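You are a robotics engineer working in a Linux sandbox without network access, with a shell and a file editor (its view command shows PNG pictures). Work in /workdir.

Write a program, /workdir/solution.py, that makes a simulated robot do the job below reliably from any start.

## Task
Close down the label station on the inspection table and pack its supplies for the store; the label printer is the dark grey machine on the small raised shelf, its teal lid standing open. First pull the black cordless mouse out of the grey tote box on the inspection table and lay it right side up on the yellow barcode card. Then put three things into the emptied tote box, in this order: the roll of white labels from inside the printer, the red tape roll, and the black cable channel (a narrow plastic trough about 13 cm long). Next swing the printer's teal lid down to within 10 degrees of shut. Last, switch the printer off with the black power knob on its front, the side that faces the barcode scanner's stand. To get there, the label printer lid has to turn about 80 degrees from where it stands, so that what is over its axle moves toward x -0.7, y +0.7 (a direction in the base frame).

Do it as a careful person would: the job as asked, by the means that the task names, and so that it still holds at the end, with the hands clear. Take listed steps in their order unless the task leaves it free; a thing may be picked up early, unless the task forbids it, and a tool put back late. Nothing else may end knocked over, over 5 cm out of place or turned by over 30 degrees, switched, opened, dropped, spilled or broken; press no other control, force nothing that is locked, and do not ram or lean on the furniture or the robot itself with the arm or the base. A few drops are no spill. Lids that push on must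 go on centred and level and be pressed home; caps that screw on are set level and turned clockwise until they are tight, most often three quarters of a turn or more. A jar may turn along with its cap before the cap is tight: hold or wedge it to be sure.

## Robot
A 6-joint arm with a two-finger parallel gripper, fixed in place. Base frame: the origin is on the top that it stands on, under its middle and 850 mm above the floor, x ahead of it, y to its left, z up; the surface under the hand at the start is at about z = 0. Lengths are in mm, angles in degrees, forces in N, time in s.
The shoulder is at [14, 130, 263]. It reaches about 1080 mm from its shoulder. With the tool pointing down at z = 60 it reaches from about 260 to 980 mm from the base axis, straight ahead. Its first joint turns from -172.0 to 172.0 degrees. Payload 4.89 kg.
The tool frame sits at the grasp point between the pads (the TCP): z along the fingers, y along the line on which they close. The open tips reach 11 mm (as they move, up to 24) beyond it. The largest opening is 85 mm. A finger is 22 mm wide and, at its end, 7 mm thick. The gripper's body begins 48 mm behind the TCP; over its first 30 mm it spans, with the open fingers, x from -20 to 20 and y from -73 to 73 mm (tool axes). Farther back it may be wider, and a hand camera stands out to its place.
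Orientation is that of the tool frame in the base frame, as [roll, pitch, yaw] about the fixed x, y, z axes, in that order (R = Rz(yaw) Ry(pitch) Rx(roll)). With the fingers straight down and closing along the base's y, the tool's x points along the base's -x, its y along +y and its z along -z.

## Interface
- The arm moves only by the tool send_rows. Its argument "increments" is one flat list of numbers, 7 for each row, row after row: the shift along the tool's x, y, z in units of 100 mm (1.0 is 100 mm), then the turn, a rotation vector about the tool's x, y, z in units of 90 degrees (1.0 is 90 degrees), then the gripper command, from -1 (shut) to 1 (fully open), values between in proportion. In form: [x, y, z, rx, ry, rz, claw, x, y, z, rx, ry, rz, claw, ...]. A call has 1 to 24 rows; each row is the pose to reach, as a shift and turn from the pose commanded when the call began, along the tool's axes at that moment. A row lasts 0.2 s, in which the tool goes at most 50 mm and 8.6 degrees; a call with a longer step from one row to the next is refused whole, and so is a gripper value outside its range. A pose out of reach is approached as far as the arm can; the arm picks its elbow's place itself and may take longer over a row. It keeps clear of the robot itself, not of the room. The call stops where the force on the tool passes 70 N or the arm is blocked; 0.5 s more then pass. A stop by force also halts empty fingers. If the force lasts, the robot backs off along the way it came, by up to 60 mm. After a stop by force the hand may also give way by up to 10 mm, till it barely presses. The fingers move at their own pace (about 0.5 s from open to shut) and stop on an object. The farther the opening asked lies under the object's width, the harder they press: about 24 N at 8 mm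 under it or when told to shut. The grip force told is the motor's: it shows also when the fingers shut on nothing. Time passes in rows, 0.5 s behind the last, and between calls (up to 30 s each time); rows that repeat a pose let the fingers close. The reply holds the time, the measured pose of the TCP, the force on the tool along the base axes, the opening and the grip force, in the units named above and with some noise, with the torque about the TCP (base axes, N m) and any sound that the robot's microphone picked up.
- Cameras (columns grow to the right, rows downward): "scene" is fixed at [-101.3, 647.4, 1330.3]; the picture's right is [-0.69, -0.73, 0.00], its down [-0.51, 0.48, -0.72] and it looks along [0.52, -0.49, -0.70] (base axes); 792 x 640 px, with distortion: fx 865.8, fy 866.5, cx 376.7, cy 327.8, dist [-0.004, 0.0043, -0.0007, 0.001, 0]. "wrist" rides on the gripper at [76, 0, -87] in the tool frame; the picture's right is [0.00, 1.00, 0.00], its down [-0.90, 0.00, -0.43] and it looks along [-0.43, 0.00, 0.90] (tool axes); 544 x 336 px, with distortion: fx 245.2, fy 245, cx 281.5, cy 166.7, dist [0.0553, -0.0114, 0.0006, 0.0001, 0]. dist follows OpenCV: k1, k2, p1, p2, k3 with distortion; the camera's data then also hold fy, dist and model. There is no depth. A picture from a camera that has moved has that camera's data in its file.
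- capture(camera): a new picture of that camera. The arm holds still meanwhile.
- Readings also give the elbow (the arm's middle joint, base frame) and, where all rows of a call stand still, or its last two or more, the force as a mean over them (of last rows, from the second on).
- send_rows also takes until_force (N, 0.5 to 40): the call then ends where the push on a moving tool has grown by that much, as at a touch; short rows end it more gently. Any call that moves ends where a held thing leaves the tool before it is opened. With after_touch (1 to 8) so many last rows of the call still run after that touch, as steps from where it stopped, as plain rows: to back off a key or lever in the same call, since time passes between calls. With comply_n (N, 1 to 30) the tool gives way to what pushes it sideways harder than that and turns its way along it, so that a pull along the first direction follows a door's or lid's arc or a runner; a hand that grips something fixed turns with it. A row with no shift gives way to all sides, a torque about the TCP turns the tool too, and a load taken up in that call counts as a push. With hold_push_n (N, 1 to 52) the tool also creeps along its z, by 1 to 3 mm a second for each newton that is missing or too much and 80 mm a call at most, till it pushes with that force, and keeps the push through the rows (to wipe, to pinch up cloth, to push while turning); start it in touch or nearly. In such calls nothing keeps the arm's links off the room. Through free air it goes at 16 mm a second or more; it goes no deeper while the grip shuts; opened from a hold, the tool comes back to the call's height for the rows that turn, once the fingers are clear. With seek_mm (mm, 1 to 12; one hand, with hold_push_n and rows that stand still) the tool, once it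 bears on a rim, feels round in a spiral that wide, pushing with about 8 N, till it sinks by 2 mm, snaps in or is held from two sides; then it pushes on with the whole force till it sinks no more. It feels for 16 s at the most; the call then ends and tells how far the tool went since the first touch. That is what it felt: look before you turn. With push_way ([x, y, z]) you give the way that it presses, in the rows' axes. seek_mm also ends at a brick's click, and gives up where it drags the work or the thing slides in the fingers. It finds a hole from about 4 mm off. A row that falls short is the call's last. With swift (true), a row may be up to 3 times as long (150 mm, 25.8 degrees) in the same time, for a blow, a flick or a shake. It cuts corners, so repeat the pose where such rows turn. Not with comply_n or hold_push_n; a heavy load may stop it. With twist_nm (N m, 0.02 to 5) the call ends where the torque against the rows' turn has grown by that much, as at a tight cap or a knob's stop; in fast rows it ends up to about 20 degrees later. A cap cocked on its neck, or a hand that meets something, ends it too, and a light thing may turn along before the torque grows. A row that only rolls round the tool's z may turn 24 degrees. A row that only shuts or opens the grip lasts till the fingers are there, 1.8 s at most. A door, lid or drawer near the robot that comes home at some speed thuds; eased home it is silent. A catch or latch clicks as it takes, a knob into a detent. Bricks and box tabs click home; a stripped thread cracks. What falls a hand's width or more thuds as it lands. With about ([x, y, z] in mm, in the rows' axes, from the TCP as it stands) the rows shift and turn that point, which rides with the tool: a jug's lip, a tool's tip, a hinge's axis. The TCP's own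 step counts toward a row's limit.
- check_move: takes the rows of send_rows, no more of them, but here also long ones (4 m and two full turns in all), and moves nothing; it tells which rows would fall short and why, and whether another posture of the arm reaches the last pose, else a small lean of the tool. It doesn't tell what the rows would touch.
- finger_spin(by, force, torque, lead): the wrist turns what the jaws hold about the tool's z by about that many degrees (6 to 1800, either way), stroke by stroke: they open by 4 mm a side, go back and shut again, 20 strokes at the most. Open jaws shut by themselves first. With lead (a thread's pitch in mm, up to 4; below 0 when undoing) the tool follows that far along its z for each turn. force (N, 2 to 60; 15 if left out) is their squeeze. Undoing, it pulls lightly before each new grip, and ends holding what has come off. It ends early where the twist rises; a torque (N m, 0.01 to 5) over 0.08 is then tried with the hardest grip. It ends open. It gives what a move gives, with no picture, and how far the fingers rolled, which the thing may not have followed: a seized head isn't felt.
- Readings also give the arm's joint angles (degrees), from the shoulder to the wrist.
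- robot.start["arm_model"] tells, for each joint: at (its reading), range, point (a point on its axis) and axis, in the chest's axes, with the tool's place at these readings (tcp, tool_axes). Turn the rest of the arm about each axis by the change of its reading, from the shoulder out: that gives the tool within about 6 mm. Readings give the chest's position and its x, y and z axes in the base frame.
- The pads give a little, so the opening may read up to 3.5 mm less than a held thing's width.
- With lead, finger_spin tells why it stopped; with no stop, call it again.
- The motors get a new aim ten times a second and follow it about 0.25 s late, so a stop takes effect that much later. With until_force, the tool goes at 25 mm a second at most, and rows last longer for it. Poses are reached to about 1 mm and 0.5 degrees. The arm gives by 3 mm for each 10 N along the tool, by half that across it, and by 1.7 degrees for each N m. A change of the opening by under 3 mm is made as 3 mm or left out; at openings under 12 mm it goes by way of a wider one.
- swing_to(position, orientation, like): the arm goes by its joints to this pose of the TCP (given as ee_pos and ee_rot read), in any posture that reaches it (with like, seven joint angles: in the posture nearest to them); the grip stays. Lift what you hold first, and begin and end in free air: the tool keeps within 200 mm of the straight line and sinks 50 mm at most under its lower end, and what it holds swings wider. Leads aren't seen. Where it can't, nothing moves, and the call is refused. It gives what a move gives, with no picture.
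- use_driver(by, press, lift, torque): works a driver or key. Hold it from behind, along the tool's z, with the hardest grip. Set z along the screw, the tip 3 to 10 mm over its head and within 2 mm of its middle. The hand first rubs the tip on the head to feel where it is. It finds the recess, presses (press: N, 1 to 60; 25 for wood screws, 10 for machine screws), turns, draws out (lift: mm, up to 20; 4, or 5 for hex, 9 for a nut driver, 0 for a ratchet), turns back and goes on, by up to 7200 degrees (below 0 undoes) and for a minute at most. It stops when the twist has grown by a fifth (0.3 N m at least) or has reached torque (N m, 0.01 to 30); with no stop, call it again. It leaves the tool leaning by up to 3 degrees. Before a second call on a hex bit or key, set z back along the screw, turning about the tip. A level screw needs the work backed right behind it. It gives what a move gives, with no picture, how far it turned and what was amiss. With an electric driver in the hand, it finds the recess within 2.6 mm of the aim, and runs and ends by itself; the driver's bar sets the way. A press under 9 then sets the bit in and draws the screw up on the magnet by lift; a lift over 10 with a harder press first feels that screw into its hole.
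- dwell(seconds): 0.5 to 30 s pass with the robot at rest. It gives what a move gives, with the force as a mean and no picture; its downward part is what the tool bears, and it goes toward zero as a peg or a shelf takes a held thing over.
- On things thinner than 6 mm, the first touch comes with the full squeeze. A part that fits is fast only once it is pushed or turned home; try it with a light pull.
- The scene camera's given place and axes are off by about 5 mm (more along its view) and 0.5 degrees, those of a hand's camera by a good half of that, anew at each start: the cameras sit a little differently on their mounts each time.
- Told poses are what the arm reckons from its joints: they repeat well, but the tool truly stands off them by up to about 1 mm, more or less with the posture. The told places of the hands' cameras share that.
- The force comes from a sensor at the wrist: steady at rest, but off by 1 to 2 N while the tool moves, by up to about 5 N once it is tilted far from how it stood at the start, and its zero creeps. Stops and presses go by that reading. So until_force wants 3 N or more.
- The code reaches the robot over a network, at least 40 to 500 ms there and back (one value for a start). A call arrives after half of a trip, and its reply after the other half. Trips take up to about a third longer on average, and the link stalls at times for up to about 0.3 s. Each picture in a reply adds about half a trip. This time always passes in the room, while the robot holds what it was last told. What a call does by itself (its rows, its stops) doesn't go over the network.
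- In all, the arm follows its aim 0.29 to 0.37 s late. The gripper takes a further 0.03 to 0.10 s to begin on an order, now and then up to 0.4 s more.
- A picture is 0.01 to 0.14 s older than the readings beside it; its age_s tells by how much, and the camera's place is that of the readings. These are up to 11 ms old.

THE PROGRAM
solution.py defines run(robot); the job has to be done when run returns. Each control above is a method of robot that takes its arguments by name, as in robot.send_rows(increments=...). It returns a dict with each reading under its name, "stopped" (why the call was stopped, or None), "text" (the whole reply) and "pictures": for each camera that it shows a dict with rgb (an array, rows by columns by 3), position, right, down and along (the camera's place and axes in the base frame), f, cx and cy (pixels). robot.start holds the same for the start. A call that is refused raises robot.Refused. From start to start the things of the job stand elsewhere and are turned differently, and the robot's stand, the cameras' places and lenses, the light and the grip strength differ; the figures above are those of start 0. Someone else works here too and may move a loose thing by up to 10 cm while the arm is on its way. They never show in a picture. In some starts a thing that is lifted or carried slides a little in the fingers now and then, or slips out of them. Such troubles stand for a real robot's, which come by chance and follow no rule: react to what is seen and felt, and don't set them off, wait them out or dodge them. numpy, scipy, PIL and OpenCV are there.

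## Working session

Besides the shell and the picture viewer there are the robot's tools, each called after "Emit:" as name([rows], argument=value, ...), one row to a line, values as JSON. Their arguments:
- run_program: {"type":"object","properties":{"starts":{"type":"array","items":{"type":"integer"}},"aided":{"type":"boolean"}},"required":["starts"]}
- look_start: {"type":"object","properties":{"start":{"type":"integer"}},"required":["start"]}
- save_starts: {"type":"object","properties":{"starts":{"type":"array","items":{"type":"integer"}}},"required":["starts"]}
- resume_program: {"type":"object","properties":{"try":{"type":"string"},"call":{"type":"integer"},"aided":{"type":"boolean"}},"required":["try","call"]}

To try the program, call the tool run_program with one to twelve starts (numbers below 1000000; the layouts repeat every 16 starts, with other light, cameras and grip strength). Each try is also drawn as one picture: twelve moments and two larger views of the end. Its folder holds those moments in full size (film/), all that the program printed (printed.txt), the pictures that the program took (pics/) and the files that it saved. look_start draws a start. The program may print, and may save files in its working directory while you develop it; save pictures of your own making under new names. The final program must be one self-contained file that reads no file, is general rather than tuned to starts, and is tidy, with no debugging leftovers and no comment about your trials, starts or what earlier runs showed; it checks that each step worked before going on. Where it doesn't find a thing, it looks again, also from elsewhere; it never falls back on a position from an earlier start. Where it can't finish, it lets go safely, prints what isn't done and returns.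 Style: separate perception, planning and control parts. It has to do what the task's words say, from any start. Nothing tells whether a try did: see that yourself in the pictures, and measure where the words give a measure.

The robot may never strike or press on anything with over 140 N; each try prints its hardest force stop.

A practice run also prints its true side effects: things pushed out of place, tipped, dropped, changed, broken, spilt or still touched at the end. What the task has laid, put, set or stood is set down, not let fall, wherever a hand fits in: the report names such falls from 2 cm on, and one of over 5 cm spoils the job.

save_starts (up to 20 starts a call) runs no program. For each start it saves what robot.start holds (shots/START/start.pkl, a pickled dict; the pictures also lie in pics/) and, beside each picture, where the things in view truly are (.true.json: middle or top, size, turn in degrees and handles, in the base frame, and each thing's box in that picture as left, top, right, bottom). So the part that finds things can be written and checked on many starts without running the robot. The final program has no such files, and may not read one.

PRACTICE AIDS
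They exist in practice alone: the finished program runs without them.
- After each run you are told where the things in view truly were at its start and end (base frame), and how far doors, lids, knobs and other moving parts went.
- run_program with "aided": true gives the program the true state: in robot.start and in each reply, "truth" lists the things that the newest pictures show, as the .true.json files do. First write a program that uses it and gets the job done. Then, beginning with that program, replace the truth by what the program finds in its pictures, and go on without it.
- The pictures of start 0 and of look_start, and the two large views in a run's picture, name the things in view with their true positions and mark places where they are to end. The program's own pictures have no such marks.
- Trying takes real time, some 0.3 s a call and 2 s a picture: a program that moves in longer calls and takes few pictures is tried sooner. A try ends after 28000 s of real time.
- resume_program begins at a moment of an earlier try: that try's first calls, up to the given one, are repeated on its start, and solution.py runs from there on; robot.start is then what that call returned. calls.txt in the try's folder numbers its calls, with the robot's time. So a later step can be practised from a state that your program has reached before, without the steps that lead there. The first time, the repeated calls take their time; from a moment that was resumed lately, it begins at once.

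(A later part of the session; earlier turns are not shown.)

```bash
cd /workdir && cat parts/a_geom.py parts/b_see.py
```

```text
from collections import namedtuple
from itertools import islice, product

import cv2
import numpy as np
from scipy import ndimage, spatial
from scipy.spatial.transform import Rotation

# ======================================================================================
# Geometry (lengths in mm, angles in degrees, poses as 4 x 4 matrices in the base frame)
# ======================================================================================

EX, EY, EZ = np.eye(3)


def unit(v):
    v = np.asarray(v, float)
    return v / np.linalg.norm(v, axis=-1, keepdims=True)


def turn(axis, degrees):
    return Rotation.from_rotvec(unit(axis) * np.radians(degrees)).as_matrix()


def pose(position, rotation=np.eye(3)):
    t = np.eye(4)
    t[:3, :3], t[:3, 3] = rotation, position
    return t


def upright(position, yaw):
    return pose(position, turn(EZ, yaw))


def yaw_of(t):
    return np.degrees(np.arctan2(t[1, 0], t[0, 0]))


def place(t, points):
    return np.asarray(points, float) @ t[:3, :3].T + t[:3, 3]


def inverse(t):
    return pose(-t[:3, :3].T @ t[:3, 3], t[:3, :3].T)


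def shifted(t, offset):
    return pose(t[:3, 3] + offset, t[:3, :3])


def backed(t, distance):
    """The tool pose drawn back along its own fingers."""
    return shifted(t, -distance * t[:3, 2])


def swung(point, axis, degrees):
    """The motion that turns things about a line."""
    r = turn(axis, degrees)
    return pose(point - r @ point, r)


def tool_pose(position, pointing, closing):
    z = unit(pointing)
    y = unit(closing - z * np.dot(closing, z))
    return pose(position, np.column_stack([np.cross(y, z), y, z]))


def separation(a, b):
    """Distance and angle between two poses."""
    cosine = (np.trace(a[:3, :3].T @ b[:3, :3]) - 1) / 2
    return np.linalg.norm(a[:3, 3] - b[:3, 3]), np.degrees(np.arccos(np.clip(cosine, -1, 1)))


def partway(a, b, share):
    vector = Rotation.from_matrix(a[:3, :3].T @ b[:3, :3]).as_rotvec()
    return pose(a[:3, 3] + share * (b[:3, 3] - a[:3, 3]), a[:3, :3] @ Rotation.from_rotvec(share * vector).as_matrix())


def line(a, b, step=20.0, step_turn=5.0):
    """Poses on the straight way from a (left out) to b."""
    distance, angle = separation(a, b)
    n = max(1, int(np.ceil(max(distance / step, angle / step_turn))))
    return [partway(a, b, k / n) for k in range(1, n + 1)]


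def polyline(poses, step=20.0, step_turn=5.0):
    return [t for a, b in zip(poses, poses[1:]) for t in line(a, b, step, step_turn)]


def wrap(angle, period=360.0):
    return (angle + period / 2) % period - period / 2


# ======================================================================================
# Perception: pictures, edge models, and fitting the one to the other
# ======================================================================================

class Camera:
    """A lens at a place: where points fall in its picture, and which of them the robot or a block hides."""

    COARSE = 4

    def __init__(self, data, where, robot_balls):
        self.pose = where
        self.focal, self.centre = np.array([data["f"], data.get("fy", data["f"])]), np.array([data["cx"], data["cy"]])
        self.dist = np.array(data.get("dist", np.zeros(5)), float)
        self.size = np.array(data["rgb"].shape[1::-1])
        columns, rows = np.meshgrid(*[np.arange(0, n + self.COARSE, self.COARSE) for n in self.size])
        self.grid = self.rays(np.stack([columns, rows], axis=-1))
        self.depth = self.robot_depth = self._ball_depth(robot_balls)

    @staticmethod
    def told_pose(data):
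        axes = np.column_stack([data["right"], data["down"], data["along"]])
        return pose(data["position"], Rotation.from_matrix(axes).as_matrix())

    @property
    def eye(self):
        return self.pose[:3, 3]

    def rays(self, pixels):
        flat = ((np.asarray(pixels, float) - self.centre) / self.focal).reshape(-1, 1, 2)
        flat = cv2.undistortPoints(flat, np.eye(3), self.dist)[:, 0]
        return unit(np.c_[flat, np.ones(len(flat))] @ self.pose[:3, :3].T).reshape(np.shape(pixels)[:-1] + (3,))

    def project(self, points):
        local = (points - self.eye) @ self.pose[:3, :3]
        x, y = (np.clip(local[..., k] / np.maximum(local[..., 2], 1e-3), -1.8, 1.8) for k in (0, 1))
        k1, k2, p1, p2, k3 = self.dist
        r2 = x * x + y * y
        gain = 1 + r2 * (k1 + r2 * (k2 + r2 * k3))
        bent = [x * gain + 2 * p1 * x * y + p2 * (r2 + 2 * x * x), y * gain + 2 * p2 * x * y + p1 * (r2 + 2 * y * y)]
        return np.stack(bent, axis=-1) * self.focal + self.centre

    def shows(self, points):
        pixels = self.project(points)
        inside = np.all((pixels > 3) & (pixels < self.size - 4), axis=-1)
        cells = np.rint(np.clip(pixels, 0, self.size - 1) / self.COARSE).astype(int)
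        return inside & (np.linalg.norm(points - self.eye, axis=-1) < self.depth[cells[..., 1], cells[..., 0]] + 8)

    def screened(self, blocks):
        """From now on, whatever lies behind these blocks counts as hidden."""
        self.depth = np.minimum(self.robot_depth, distance_to_blocks(self.eye, self.grid, blocks))
        return self

    def _ball_depth(self, balls):
        depth = np.full(self.grid.shape[:2], np.inf)
        for centre, radius in zip(balls[:, :3] - self.eye, balls[:, 3] + 2):
            if np.linalg.norm(centre) > radius + 15:
                along = self.grid @ centre
                met = (along > 0) & (centre @ centre - along ** 2 < radius ** 2)
                depth[met] = np.minimum(depth[met], along[met] - radius)
        return depth


class Picture(Camera):
    """A camera with the colour maps of its picture, balanced on the white table."""

    def __init__(self, data, where, robot_balls):
        super().__init__(data, where, robot_balls)
        rgb = cv2.GaussianBlur(data["rgb"].astype(np.float32), (0, 0), 0.7)
        level = rgb.mean(axis=2)
        r, g, b = np.moveaxis(rgb / np.median(rgb[level >= np.percentile(level, 80)], axis=0), 2, 0)
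        self.maps = {"light": np.minimum((r + g + b) / 3, 1.3),
                     "red": np.clip(1.8 * (r - np.maximum(g, b)) / (r + 0.15), 0, 1),
                     "yellow": np.clip(1.8 * (np.minimum(r, g) - b) / (g + 0.2), 0, 1),
                     "teal": np.clip(4.0 * (np.minimum(g, b) - r) / (g + 0.05), 0, 1)}

    def sample(self, colour, points):
        pixels = self.project(points)
        return ndimage.map_coordinates(self.maps[colour], [pixels[..., 1], pixels[..., 0]], order=1, mode="nearest")


def distance_to_blocks(origin, rays, blocks):
    """How far rays from one point run until they meet a block."""
    least = np.full(rays.shape[:-1], np.inf)
    for frame, half, rounding in blocks:
        start, way = place(inverse(frame), origin), rays @ frame[:3, :3] + 1e-9
        a, b = (-half - rounding - start) / way, (half + rounding - start) / way
        near, far = np.minimum(a, b).max(axis=-1), np.maximum(a, b).min(axis=-1)
        least = np.where((near < far) & (near > 0), np.minimum(least, near), least)
    return least


def rectangle(length, width, chamfer=0.0):
    x, y, c = length / 2, width / 2, chamfer
    corners = [(x, c - y), (x, y - c), (x - c, y), (c - x, y), (-x, y - c), (-x, c - y), (c - x, -y), (x - c, -y)]
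    return np.array(corners if chamfer else corners[::2], float)


def circle(radius, corners=16):
    angles = 2 * np.pi * np.arange(corners) / corners
    return radius * np.column_stack([np.cos(angles), np.sin(angles)])


class Edges:
    """Points on the edges of a model, each with the normals of the two faces that meet there.

    A point of a mark is seen while its first face is; any other only where it lies on the silhouette.
    Its sign is 1 where the inside is higher in the colour map than the outside, and -1 where it is lower.
    """

    def __init__(self, rows):
        self.rows = np.array(rows, float)
        self.point, self.first, self.second = self.rows[:, 0:3], self.rows[:, 3:6], self.rows[:, 6:9]
        self.is_mark, self.sign = self.rows[:, 9] > 0, self.rows[:, 10]

    def __add__(self, other):
        return Edges(np.vstack([self.rows, other.rows]))

    def moved(self, t):
        turned = [normal @ t[:3, :3].T for normal in (self.first, self.second)]
        return Edges(np.column_stack([place(t, self.point), *turned, self.rows[:, 9:]]))

    def thinned(self, count):
        return Edges(self.rows[np.unique(np.linspace(0, len(self.rows) - 1, count).astype(int))])

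    @staticmethod
    def _round(corners, step):
        for a, b in zip(corners, np.roll(corners, -1, axis=0)):
            n = max(1, round(np.linalg.norm(b - a) / step))
            for s in (np.arange(n) + 0.5) / n:
                yield a + s * (b - a), np.cross(unit([*(b - a), 0]), EZ)

    @classmethod
    def mark(cls, corners, height, sign, step=5.0):
        return cls([[*p, height, *EZ, *out, 1, sign] for p, out in cls._round(corners, step)])

    @classmethod
    def inner_wall(cls, corners, height, sign, step):
        return cls([[*p, height, *-out, *EZ, 1, sign] for p, out in cls._round(corners, step)])

    @classmethod
    def prism(cls, corners, low, high, sign, step=6.0, foot=1.0):
        """The edges of an upright prism, whose lower face may be smaller by the factor foot."""
        rows = [[*p * scale, z, *face, *out, 0, sign] for z, face, scale in ((low, -EZ, foot), (high, EZ, 1))
                for p, out in cls._round(corners, step)]
        sides = np.array([out for _, out in cls._round(corners, np.inf)])
        heights = np.arange(low + step, high - step / 2, step)
        return cls(rows + [[*p * np.interp(z, (low, high), (foot, 1)), z, *a, *b, 0, sign] for z in heights
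                           for p, a, b in zip(corners, np.roll(sides, 1, axis=0), sides)])

    def seen_from(self, eye, poses):
        """For each pose: the points, the way across each edge to its higher side, and which points are edges."""
        rotations = poses[:, :3, :3].transpose(0, 2, 1)
        points = self.point @ rotations + poses[:, None, :3, 3]
        view = unit((eye - poses[:, None, :3, 3]) @ poses[:, :3, :3] - self.point)
        a, b = np.sum(view * self.first, axis=-1), np.sum(view * self.second, axis=-1)
        outward = unit((a[..., None] * self.second - b[..., None] * self.first) * np.sign(a)[..., None] + 1e-9)
        return points, -self.sign[:, None] * outward @ rotations, np.where(self.is_mark, a > 0.2, a * b < 0)


def step_strength(colour, high, low):
    return np.clip((high - low) / (high + (0.08 if colour == "light" else 0.3)) / 0.45, -1, 1)


def all_round(values, across, counted):
    """A mean over the edge points in which the side of the model that agrees least weighs half."""
    sides = (unit(across[..., :2] + 1e-9) @ circle(1, 8).T > 0.8) & counted[..., None]
    counts = sides.sum(axis=-2)
    means = np.sum(values[..., None] * sides, axis=-2) / np.maximum(counts, 1)
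    mean = np.sum(values * counted, axis=-1) / np.maximum(counted.sum(axis=-1), 1)
    return (mean + np.minimum(np.where(counts >= 2, means, 1).min(axis=-1), mean)) / 2


def contrast(picture, edges, colour, poses, reach):
    """For each pose: how well the picture shows the model's edges, from 0 to 1, with a leeway of reach."""
    scores = []
    for batch in np.array_split(poses, 1 + len(poses) // 1000):
        points, across, active = edges.seen_from(picture.eye, batch)
        shown = active & picture.shows(points)
        strength = np.zeros(shown.shape)
        sides = (picture.sample(colour, points[shown] + s * across[shown]) for s in (reach, -reach))
        strength[shown] = step_strength(colour, *sides)
        share = shown.sum(axis=1) / np.maximum(active.sum(axis=1), 1)
        scores.append(all_round(strength, across, shown) * np.minimum(share / 0.8, 1))
    return np.concatenate(scores)


Matches = namedtuple("Matches", "point across offset strength pixel share")


def match_edges(picture, edges, colour, where, reach):
    """Looks across each visible edge of a model, up to reach mm, for the step in the picture that belongs to it."""
    points, across, active = (v[0] for v in edges.seen_from(picture.eye, where[None]))
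    shown = active & picture.shows(points)
    points, across = points[shown], across[shown]
    pixel = np.linalg.norm(points - picture.eye, axis=1) / picture.focal[0]
    spacing = np.maximum(pixel / 2, reach / 16)
    offsets = np.arange(-24, 25) * spacing[:, None]
    profile = picture.sample(colour, points[:, None] + offsets[..., None] * across[:, None])
    slope = np.gradient(profile, axis=1)
    limit = np.maximum(reach, 2.5 * pixel)[:, None]
    k = 4 + np.argmax((slope * np.maximum(1 - (offsets / limit) ** 2 / 2, 0) * (np.abs(offsets) <= limit))[:, 4:-4], axis=1)
    n = np.arange(len(k))
    before, peak, after = slope[n, k - 1], slope[n, k], slope[n, k + 1]
    between = np.clip((after - before) / np.maximum(2 * (2 * peak - before - after), 1e-6), -0.5, 0.5)
    strength = np.maximum(step_strength(colour, profile[n, k + 4], profile[n, k - 4]), 0)
    return Matches(points, across, offsets[n, k] + between * spacing, strength, pixel, shown.sum() / max(active.sum(), 1))


def support(matches):
    """How far the picture bears out a model's visible edges, from 0 to 1."""
    if len(matches.point) < 8:
        return 0.0
    leeway = 1.3 + 1.2 * matches.pixel + 0.008 * np.linalg.norm(np.ptp(matches.point, axis=0))
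    good = np.minimum(2.5 * matches.strength, 1) * (np.abs(matches.offset) < leeway)
    return float(all_round(good, matches.across, np.ones(len(good), bool)))


def adjust(pictures, models, poses, reaches=(10, 6, 3, 2), mount_spread=None):
    """Slides and turns models (edges, colour) until they lie on their edges in all the pictures.

    With mount_spread (mm, degrees), the camera's place on its mount is fitted too, and the pictures are
    corrected by it. Returns the poses and that correction.
    """
    poses, mount = list(poses), np.eye(4)
    count = 3 * len(models)
    spread = np.r_[np.tile([300, 300, 2], len(models)), [1e-6] * 6]
    if mount_spread:
        spread[count:] = np.repeat([mount_spread[0], np.radians(mount_spread[1])], 3)
    total = np.zeros(count + 6)
    for reach in reaches:
        slopes, offsets, weights, pixels = [], [], [], []
        for k, (edges, colour) in enumerate(models):
            for picture in pictures:
                m = match_edges(picture, edges, colour, poses[k], reach)
                slope = np.zeros((len(m.point), count + 6))
                slope[:, 3 * k:3 * k + 3] = np.c_[m.across[:, :2], np.cross(m.point - poses[k][:3, 3], m.across)[:, 2]]
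                slope[:, count:] = -np.c_[m.across @ picture.pose[:3, :3],
                                          np.cross(m.point - picture.eye, m.across) @ picture.pose[:3, :3]]
                for collected, values in zip((slopes, offsets, weights, pixels), (slope, m.offset, m.strength, m.pixel)):
                    collected.append(values)
        slopes, offsets, weights, pixels = (np.concatenate(v) for v in (slopes, offsets, weights, pixels))
        step = np.zeros(count + 6)
        for _ in range(6):
            w = weights / pixels ** 2 / (1 + ((offsets - slopes @ step) / np.maximum(pixels, reach / 4)) ** 2)
            step = np.linalg.solve((slopes.T * w) @ slopes + np.diag(spread ** -2.0),
                                   (slopes.T * w) @ offsets - total / spread ** 2)
        total += step
        for k, (x, y, angle) in enumerate(step[:count].reshape(-1, 3)):
            poses[k] = shifted(swung(poses[k][:3, 3], EZ, np.degrees(angle)) @ poses[k], (x, y, 0))
        if mount_spread:
            change = pose(step[count:count + 3], Rotation.from_rotvec(step[count + 3:]).as_matrix())
            mount = mount @ change
            for picture in pictures:
                picture.pose = picture.pose @ change
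    return poses, mount
```

```bash
cd /workdir && cat parts/b_z.py parts/c_kin.py
```

```text
# How a thing looks in one way of resting, with the origin under its middle and x along its length: its edges, the
# colour map they show in, the band of that map which fills a square of side core over it, and its symmetry.
Look = namedtuple("Look", "edges colour band core fill height period sure solid", defaults=(0.75, True))
Sighting = namedtuple("Sighting", "pose look quality share")

ON_SIDE = pose((0, 0, 0), np.column_stack([EX, EZ, -EY]))
FRONT = pose((0, 0, 0), np.column_stack([-EY, EZ, -EX]))

TOTE_OPEN = Look(Edges.prism(rectangle(301, 201), 0, 95.5, -1, 14, foot=0.925) + Edges.inner_wall(rectangle(277, 177), 98.5, -1, 14),
                 "light", (0.08, 0.8), 190, 0.55, 100, 180, 0.5, False)
CARD_FLAT = Look(Edges.mark(rectangle(99.6, 64.6), 1, 1), "yellow", (0.4, 2), 60, 0.25, 1, 180, 0.65, False)
MOUSE_FLAT = Look(Edges.prism(rectangle(109.2, 59.2, 9), 6, 18, -1), "light", (-1, 0.42), 48, 0.8, 34, 180)
TAPE_FLAT = Look(Edges.prism(circle(33.7), 1, 19, 1) + Edges.mark(circle(20.7), 19, -1), "red", (0.4, 2), 66, 0.35, 19, 0, 0.75, False)
CHANNEL_FLAT = Look(Edges.prism(rectangle(129, 25.3), 2, 16, -1), "light", (-1, 0.35), 18, 0.7, 24, 180)
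ROLL_LYING = Look(Edges.prism(circle(38), -27, 27, 1).moved(shifted(ON_SIDE, 38.5 * EZ)), "light", (0.5, 2), 40, 0.8, 77, 180, 0.6)
ROLL_IN_SHADE = ROLL_LYING._replace(band=(0.22, 2), sure=0.3)

# The printer's frame lies on the table under the roll's cradle, x from its front to its back.
PANEL = (Edges.mark(rectangle(47.7, 47.8) + (70, 244), 150.1, 1) + Edges.mark(rectangle(91, 24.8) + (-30.2, 330.3), 153.2, 1)
         + Edges.prism(circle(17.9, 12) + (-50.2, 255.2), 150, 154.4, 1, 10)).moved(FRONT)
HOOD = Edges.prism(rectangle(151, 276) + (75.5, 0), -105, 0, 1, 12)
LAMP, KNOB, HINGE = np.array([-154, 50, 255]), np.array([-163, -70, 240]), np.array([78, 0, 395])
CRADLE = pose((0, 0, 285.5))
KNOB_ON, KNOB_OFF, LID_OPEN = 45, -45, 85


def lid_frame(angle):
    """In the printer's frame: x along the lid from its hinge, z out of its top."""
    return pose(HINGE, turn(EY, angle) @ turn(EZ, 180))


def knob_pointer(angle):
    return turn(EX, angle) @ EZ


def best_apart(poses, scores, count, apart):
    """The best poses that lie some way from each other."""
    chosen = []
    for k in np.argsort(-scores)[:400]:
        if len(chosen) < count and all(np.linalg.norm(poses[k, :3, 3] - t[:3, 3]) > apart for t in chosen):
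            chosen.append(poses[k])
    return chosen


def in_band(look, values):
    return (values > look.band[0]) & (values < look.band[1])


def sighting(picture, look, guess, reaches=(10, 6, 3, 2)):
    (fitted,), _ = adjust([picture], [(look.edges, look.colour)], [guess], reaches)
    matches = match_edges(picture, look.edges, look.colour, fitted, 4 if look.core < 100 else 6)
    quality = support(matches)
    if quality and look.solid:
        inward = look.edges.sign[0] * (2 + 1.5 * matches.pixel[:, None]) * matches.across
        quality *= np.mean(in_band(look, picture.sample(look.colour, matches.point + inward)))
    return Sighting(fitted, look, quality, matches.share)


def is_sure(s, picture, least_share):
    return s.quality >= s.look.sure and s.share > least_share and np.linalg.norm(s.pose[:3, 3] - picture.eye) < 560


def search(picture, look, middle, half):
    """Sightings of a thing that rests within a level rectangle, the likeliest first."""
    step = 6.0 if look.core < 100 else 9.0
    xs, ys = np.meshgrid(*[np.arange(-h, h + 1, step) for h in half])
    spots = place(middle, np.stack([xs, ys, 0 * xs], axis=-1))
    probes = spots + 0.6 * look.height * EZ
    shown, value = picture.shows(probes), picture.sample(look.colour, probes)
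    filled, seen = (ndimage.uniform_filter(mask.astype(float), round(look.core / step), mode="constant")
                    for mask in (shown & in_band(look, value), shown))
    seeds = spots[filled > look.fill * np.maximum(seen, 0.3)]
    if not len(seeds):
        return []
    yaws = yaw_of(middle) + np.arange(0, max(look.period, 1), 10 if look.core < 100 else 5)
    poses = np.repeat([upright((0, 0, 0), yaw) for yaw in yaws], len(seeds), axis=0)
    poses[:, :3, 3] = np.tile(seeds, (len(yaws), 1))
    scores = contrast(picture, look.edges.thinned(80), look.colour, poses, 1.1 * step)
    found = [sighting(picture, look, t) for t in best_apart(poses, scores, 5, 20)]
    return sorted(found, key=lambda s: -s.quality * min(1, s.share / 0.7))


def find_printer(picture):
    """The pose of the printer's frame, from its lit lamp and the marks round it, and how sure that is."""
    glow = (picture.maps["red"] > 0.12) & (picture.maps["light"] > 0.55)
    labels, count = ndimage.label(ndimage.binary_opening(glow, iterations=2))
    poses = []
    for row, column in ndimage.center_of_mass(glow, labels, range(1, count + 1)):
        ray = picture.rays([column, row])
        if ray[2] < -0.1:
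            lamp = picture.eye + ray * (LAMP[2] - picture.eye[2]) / ray[2]
            poses += [upright(lamp, yaw) @ pose(-LAMP) for yaw in np.degrees(np.arctan2(ray[1], ray[0])) + range(-66, 67, 3)]
    if not poses:
        return None, 0.0
    poses = np.array(poses)
    guess = poses[np.argmax(contrast(picture, PANEL, "light", poses, 7))]
    (fitted,), _ = adjust([picture], [(PANEL, "light")], [guess])
    return fitted, contrast(picture, PANEL, "light", fitted[None], 6)[0]


def find_roll_in_printer(picture, printer):
    """The pose of the label roll on the printer's deck, or None."""
    for s in search(picture, ROLL_IN_SHADE, printer @ CRADLE, (60, 102)):
        if is_sure(s, picture, 0.6) and place(inverse(printer), s.pose[:3, 3])[0] < 64:
            return s.pose
    return None


def find_lid_angle(picture, printer):
    """How far the lid stands open, and how sure that is."""
    angles = np.arange(-2, 100)
    scores = contrast(picture, HOOD, "teal", np.array([printer @ lid_frame(a) for a in angles]), 5)
    return angles[np.argmax(ndimage.uniform_filter1d(scores, 3))], scores.max()


def find_knob_angle(picture, printer):
    """Where the white dot on the knob points, and how sure that is."""
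    angles = np.arange(KNOB_OFF - 15, KNOB_ON + 16, 3)
    dots = np.array([KNOB + 7.5 * knob_pointer(a) - 14 * EX for a in angles])
    rings = dots[:, None] + place(FRONT, np.c_[circle(4, 8), np.zeros(8)])
    dot, ring = (picture.sample("light", place(printer, points)) for points in (dots, rings))
    scores = dot - np.sort(ring, axis=1)[:, -2]
    return angles[np.argmax(scores)], scores.max()


def lamp_is_lit(picture, printer):
    """None where the lamp isn't in view."""
    points = place(printer, LAMP + place(FRONT, np.c_[circle(8, 8), np.zeros(8)]))
    return bool(np.median(picture.sample("light", points)) > 0.55) if picture.shows(points).all() else None


def stray_yellow(picture, card, step=2.0):
    """The area round a card's supposed place, but outside it, that is as yellow as the card."""
    xs, ys = np.meshgrid(*[np.arange(-130, 131, step)] * 2)
    points = place(card, np.stack([xs, ys, 0 * xs], axis=-1))
    yellow = picture.shows(points) & in_band(CARD_FLAT, picture.sample("yellow", points))
    return np.sum(yellow & ((np.abs(xs) > 58) | (np.abs(ys) > 40))) * step ** 2


def find_clutter(picture, middle, half=150, step=3.0):
    """Points of the table round middle that dark or red things lie on."""
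    xs, ys = np.meshgrid(*[np.arange(c - half, c + half, step) for c in middle[:2]])
    points = np.stack([xs, ys, np.full_like(xs, 8)], axis=-1)
    taken = picture.shows(points) & ((picture.sample("light", points) < 0.42) | (picture.sample("red", points) > 0.6))
    return points[::2, ::2][ndimage.binary_opening(taken, np.ones((3, 3)))[::2, ::2]]


# ======================================================================================
# Planning: the arm's kinematics and shape, the room, and free paths
# ======================================================================================

class Kinematics:
    """Closed-form model of the six-joint arm, measured from the robot's own description."""

    def __init__(self, start):
        model = start["arm_model"]
        joints = [0, 1, 3, 4, 5, 6]
        chest = np.array(start["chest position"])
        points = np.array(model["point"])[joints] + chest
        self.limits = np.array(model["range"])[joints] + [4, -4]
        self.limits[2, 0], self.limits[4] = 14, (18, 157)
        self.origin = points[0]
        self.upper_side = np.linalg.norm(points[1] - points[0])
        side = (points[1] - points[0]) / self.upper_side
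        self.fore_side, self.wrist_side = (points[[2, 4]] - points[0]) @ side
        flat = points - np.outer((points - points[0]) @ side, side)
        self.upper, self.fore = np.linalg.norm(np.diff(flat[1:4], axis=0), axis=1)
        along, tcp = -np.array(model["axis"][5]), np.array(model["tcp"]) + chest
        self.offset = (tcp - points[4]) @ along
        self.hand = np.linalg.norm(tcp - points[4] - self.offset * along)

    def links(self, q):
        """For rows of joint angles: side axis, elbow, wrist, wrist axis, tool rotation and TCP."""
        q = np.radians(np.atleast_2d(q)).T[..., None]
        out = np.cos(q[0]) * EX + np.sin(q[0]) * EY
        side = np.cross(EZ, out)
        elbow = self.origin + self.upper * (np.sin(q[1]) * out + np.cos(q[1]) * EZ)
        wrist = elbow + self.fore * (np.sin(q[1] + q[2]) * out + np.cos(q[1] + q[2]) * EZ)
        pitch = q[1] + q[2] - q[3]
        axis = np.cos(pitch) * out - np.sin(pitch) * EZ
        z = -np.sin(q[4]) * (np.sin(pitch) * out + np.cos(pitch) * EZ) + np.cos(q[4]) * side
        x = -np.cos(q[5]) * axis - np.sin(q[5]) * np.cross(z, axis)
        tcp = wrist + self.wrist_side * side + self.offset * axis + self.hand * z
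        return side, elbow, wrist, axis, np.stack([x, np.cross(z, x), z], axis=-1), tcp

    def forward(self, q):
        *_, rotations, tcps = self.links(q)
        return [pose(p, r) for p, r in zip(tcps, rotations)]

    def solve(self, poses):
        """Joint angles for poses; a row of NaN where one is out of reach or the wrist is near its dead point."""
        t = np.asarray(poses).reshape(-1, 4, 4)
        x, z = t[:, :3, 0], t[:, :3, 2]
        centre = t[:, :3, 3] - self.hand * z - self.origin
        with np.errstate(invalid="ignore", divide="ignore"):
            q1 = np.arctan2(centre[:, 1], centre[:, 0]) - np.arcsin(self.wrist_side / np.hypot(*centre[:, :2].T))
            out = np.outer(np.cos(q1), EX) + np.outer(np.sin(q1), EY)
            q5 = np.arccos(np.sum(z * np.cross(EZ, out), axis=1))
            pitch = np.arctan2(-np.sum(z * out, axis=1), -z[:, 2])
            axis = np.cos(pitch)[:, None] * out - np.outer(np.sin(pitch), EZ)
            q6 = np.arctan2(-np.sum(x * np.cross(z, axis), axis=1), -np.sum(x * axis, axis=1))
            wrist = centre - self.offset * axis
            r, h = np.sum(wrist * out, axis=1), wrist[:, 2]
            q3 = np.arccos((r * r + h * h - self.upper ** 2 - self.fore ** 2) / (2 * self.upper * self.fore))
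            q2 = np.arctan2(r, h) - np.arctan2(self.fore * np.sin(q3), self.upper + self.fore * np.cos(q3))
        q = np.degrees(np.column_stack([q1, q2, q3, q2 + q3 - pitch, q5, q6]))
        q[~self.allowed(q)] = np.nan
        return q

    def allowed(self, q):
        return np.all((q >= self.limits[:, 0]) & (q <= self.limits[:, 1]), axis=1)

    def arm_balls(self, q):
        """Centres (postures x balls x 3) and radii of balls that cover the arm's links."""
        side, elbow, wrist, axis, rotation, tcp = self.links(q)
        balls = [(self.origin + s * (elbow - self.origin) + self.upper_side * side, 52)
                 for s in np.linspace(0.15, 0.9, 7)]
        balls += [(elbow + s * side, 68) for s in (10, 70, 130, 160)]
        balls += [(elbow + s * (wrist - elbow) + self.fore_side * side, 62) for s in np.linspace(0.15, 0.9, 8)]
        balls += [(wrist + s * side, radius) for s, radius in ((-20, 44), (5, 66), (30, 44), (60, 44), (90, 44))]
        balls += [(wrist + self.wrist_side * side + s * axis, 45) for s in (-22, 5, 35, 65)]
        balls += [(tcp - s * rotation[:, :, 2], 43) for s in (268, 245, 220, 195, 172)]
        return np.stack([b[0] for b in balls], axis=1), np.array([b[1] for b in balls], float)


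def tip_reach(gap):
    """How far the finger tips stand beyond the TCP at an opening."""
    return 11 + 13 * np.sqrt(max(0.0, 1 - gap / 85))


def body_balls(gap):
    """Balls (x, y, z, radius in the tool frame) that cover the gripper and its camera, up to the fingers."""
    balls = [(0, 0, -150, 41), (0, 0, -128, 41), (0, 0, -108, 40), (0, 0, -78, 27), (55, 0, -113, 11), (83, 0, -97, 21)]
    balls += [(-46, y, z, 13) for y in (-10, 10) for z in (-112, -97, -83)]
    half, tip = gap / 2, tip_reach(gap)
    for s in (-1, 1):
        balls += [(0, s * (half + 18), tip - 46, 15), (0, s * (0.5 * half + 8), -56, 21)]
        for x in (-5, 5):
            balls += [(x, s * (0.7 * half + 34), tip - 66, 13), (x, s * (0.35 * half + 49), -76, 14)]
    return np.array(balls, float)


def finger_balls(gap):
    half, tip = gap / 2, tip_reach(gap)
    return np.array([(x, s * (half + 3.5), tip - 4, 4.5) for s in (-1, 1) for x in (-7, 0, 7)]
                    + [(x, s * (half + 7), tip - back, 7.5) for s in (-1, 1) for x in (-4, 4) for back in (13, 23, 33)])


def moved_balls(t, balls):
    return np.c_[place(t, balls[:, :3]), balls[:, 3]]


def block(frame, low, high, rounding=0.0):
    """An obstacle: the pose of a box's middle, its half sizes and the radius of its edges."""
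    low, high = np.array(low, float), np.array(high, float)
    return frame @ pose((low + high) / 2), (high - low) / 2 - rounding, rounding


def block_distance(points, obstacle):
    frame, half, rounding = obstacle
    d = np.abs((points - frame[:3, 3]) @ frame[:3, :3]) - half
    return np.linalg.norm(np.maximum(d, 0), axis=-1) + np.minimum(d.max(axis=-1), 0) - rounding


ROBOT_MAST = block(np.eye(4), (-150, -215, 0), (-25, -105, 960))
ROBOT_STAND = block(np.eye(4), (-160, -212, 0), (155, 137, 105))
ROBOT_TRUNK = block(np.eye(4), (-15, -75, 0), (135, 75, 335))


class Planner:
    """Finds postures and paths that keep the arm, the hand and its load clear of a list of blocks."""

    TRAVEL_CLEARANCE, TRAVEL_FLOOR = 22.0, 60.0
    NO_POSTURE = -1000.0

    def __init__(self, kinematics, blocks, gap, load=np.zeros((0, 4)), landing_floor=20.0):
        self.kin, self.blocks, self.landing_floor = kinematics, blocks, landing_floor
        self.tips = np.vstack([finger_balls(gap), load])
        self.hand = np.vstack([body_balls(gap), self.tips])

    def clearance(self, q, landing=False):
        """For rows of joint angles: the least distance to anything. Fingers that are landing may near the table."""
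        q = np.atleast_2d(q)
        valid = self.kin.allowed(q)
        result = np.full(len(q), self.NO_POSTURE)
        if not valid.any():
            return result
        *_, rotation, tcp = self.kin.links(q[valid])
        arm, arm_radii = self.kin.arm_balls(q[valid])
        centres = np.concatenate([arm, tcp[:, None] + self.hand[:, :3] @ rotation.transpose(0, 2, 1)], axis=1)
        radii = np.r_[arm_radii, self.hand[:, 3]]
        heights = centres[..., 2] - radii
        least = (heights[:, :-len(self.tips)] - self.landing_floor if landing else heights - self.TRAVEL_FLOOR).min(axis=1)
        for obstacle, first in [(b, 0) for b in self.blocks] + [(ROBOT_MAST, 0), (ROBOT_STAND, 7), (ROBOT_TRUNK, 17)]:
            least = np.minimum(least, (block_distance(centres[:, first:], obstacle) - radii[first:]).min(axis=1))
        for links, first, allowance in ((slice(0, 7), 19, 0), (slice(11, 19), 36, 25)):
            apart = np.linalg.norm(centres[:, links, None] - centres[:, None, first:], axis=3)
            least = np.minimum(least, (apart - radii[links, None] - radii[first:]).min(axis=(1, 2)) + allowance)
        result[valid] = least
        return result

    def path_clearance(self, poses, landing=False):
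        """The least clearance along consecutive tool poses."""
        q = self.kin.solve(poses)
        if np.isnan(q).any() or (len(q) > 1 and np.abs(np.diff(q, axis=0)).max() > 45):
            return self.NO_POSTURE
        return self.clearance(q, landing).min()

    @staticmethod
    def between(a, b, step=1.5):
        n = int(np.abs((b - a) * [1, 1, 0.8, 0.5, 0.5, 0.3]).max() / step) + 2
        return np.linspace(a, b, n)

    def route(self, start, goal):
        """Joint angles along a free way from start to goal, or None."""
        ends = np.array([start, goal])
        slack = np.minimum(self.clearance(ends) - 1, self.TRAVEL_CLEARANCE)
        if slack[1] < -5:
            return None

        def free(a, b):
            q = self.between(a, b)
            away = np.abs((q[:, None] - ends) * [1, 1, 0.8, 0.5, 0.5, 0.3]).max(axis=2)
            needed = np.minimum(slack + 1.5 * np.maximum(away - 3, 0), self.TRAVEL_CLEARANCE).min(axis=1)
            return np.all(self.clearance(q) >= needed)

        corners = self._corners(start, goal, free)
        if corners is None:
            return None
        return np.concatenate([self.between(a, b, 0.5)[1:] for a, b in zip(corners, corners[1:])])

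    def _corners(self, start, goal, free):
        if free(start, goal):
            return [start, goal]
        a, b = self.kin.forward([start, goal])
        for back, rise in ((0, 60), (60, 30), (0, 130), (120, 60), (0, 220)):
            qa, qb = self.kin.solve([shifted(backed(t, back), rise * EZ) for t in (a, b)])
            for way in ([start, qa, goal], [start, qb, goal], [start, qa, qb, goal]):
                if not np.isnan(way).any() and all(free(p, q) for p, q in zip(way, way[1:])):
                    return way
        way = self._search(start, goal, free)
        if way is not None:
            for _ in range(3):
                way = self._shortened([q for p, r in zip(way, way[1:]) for q in (p, (p + r) / 2)] + [goal], free)
        return way

    def _search(self, start, goal, free):
        """Two random trees grow toward each other in joint space."""
        random = np.random.default_rng(0)
        trees = [([start], [-1]), ([goal], [-1])]
        spread = np.array([30, 35, 35, 45, 35, 45])
        low = np.maximum(np.minimum(start, goal) - spread, self.kin.limits[:, 0])
        high = np.minimum(np.maximum(start, goal) + spread, self.kin.limits[:, 1])

        def extend(tree, target, stride):
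            nearest = int(np.argmin(np.linalg.norm(np.array(tree[0]) - target, axis=1)))
            step = target - tree[0][nearest]
            new = tree[0][nearest] + step * min(1, stride / max(np.linalg.norm(step), 1e-6))
            if not free(tree[0][nearest], new):
                return False
            tree[0].append(new)
            tree[1].append(nearest)
            return True

        def branch(tree):
            nodes, k = [], len(tree[0]) - 1
            while k >= 0:
                nodes.append(tree[0][k])
                k = tree[1][k]
            return nodes

        for k in range(2500):
            this, other = trees[k % 2], trees[1 - k % 2]
            if extend(this, random.uniform(low, high), random.uniform(8, 35)):
                if extend(other, this[0][-1], np.inf):
                    return branch(trees[0])[::-1] + branch(trees[1])[1:]
        return None

    @staticmethod
    def _shortened(way, free):
        short, k = [way[0]], 0
        while k < len(way) - 1:
            k = next((j for j in range(len(way) - 1, k + 1, -1) if free(way[k], way[j])), k + 1)
            short.append(way[k])
        return short


def joint_distance(q, reference):
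    return np.nan_to_num(np.abs(q - reference) @ [1, 1, 1, 0.5, 0.5, 0.4])
```

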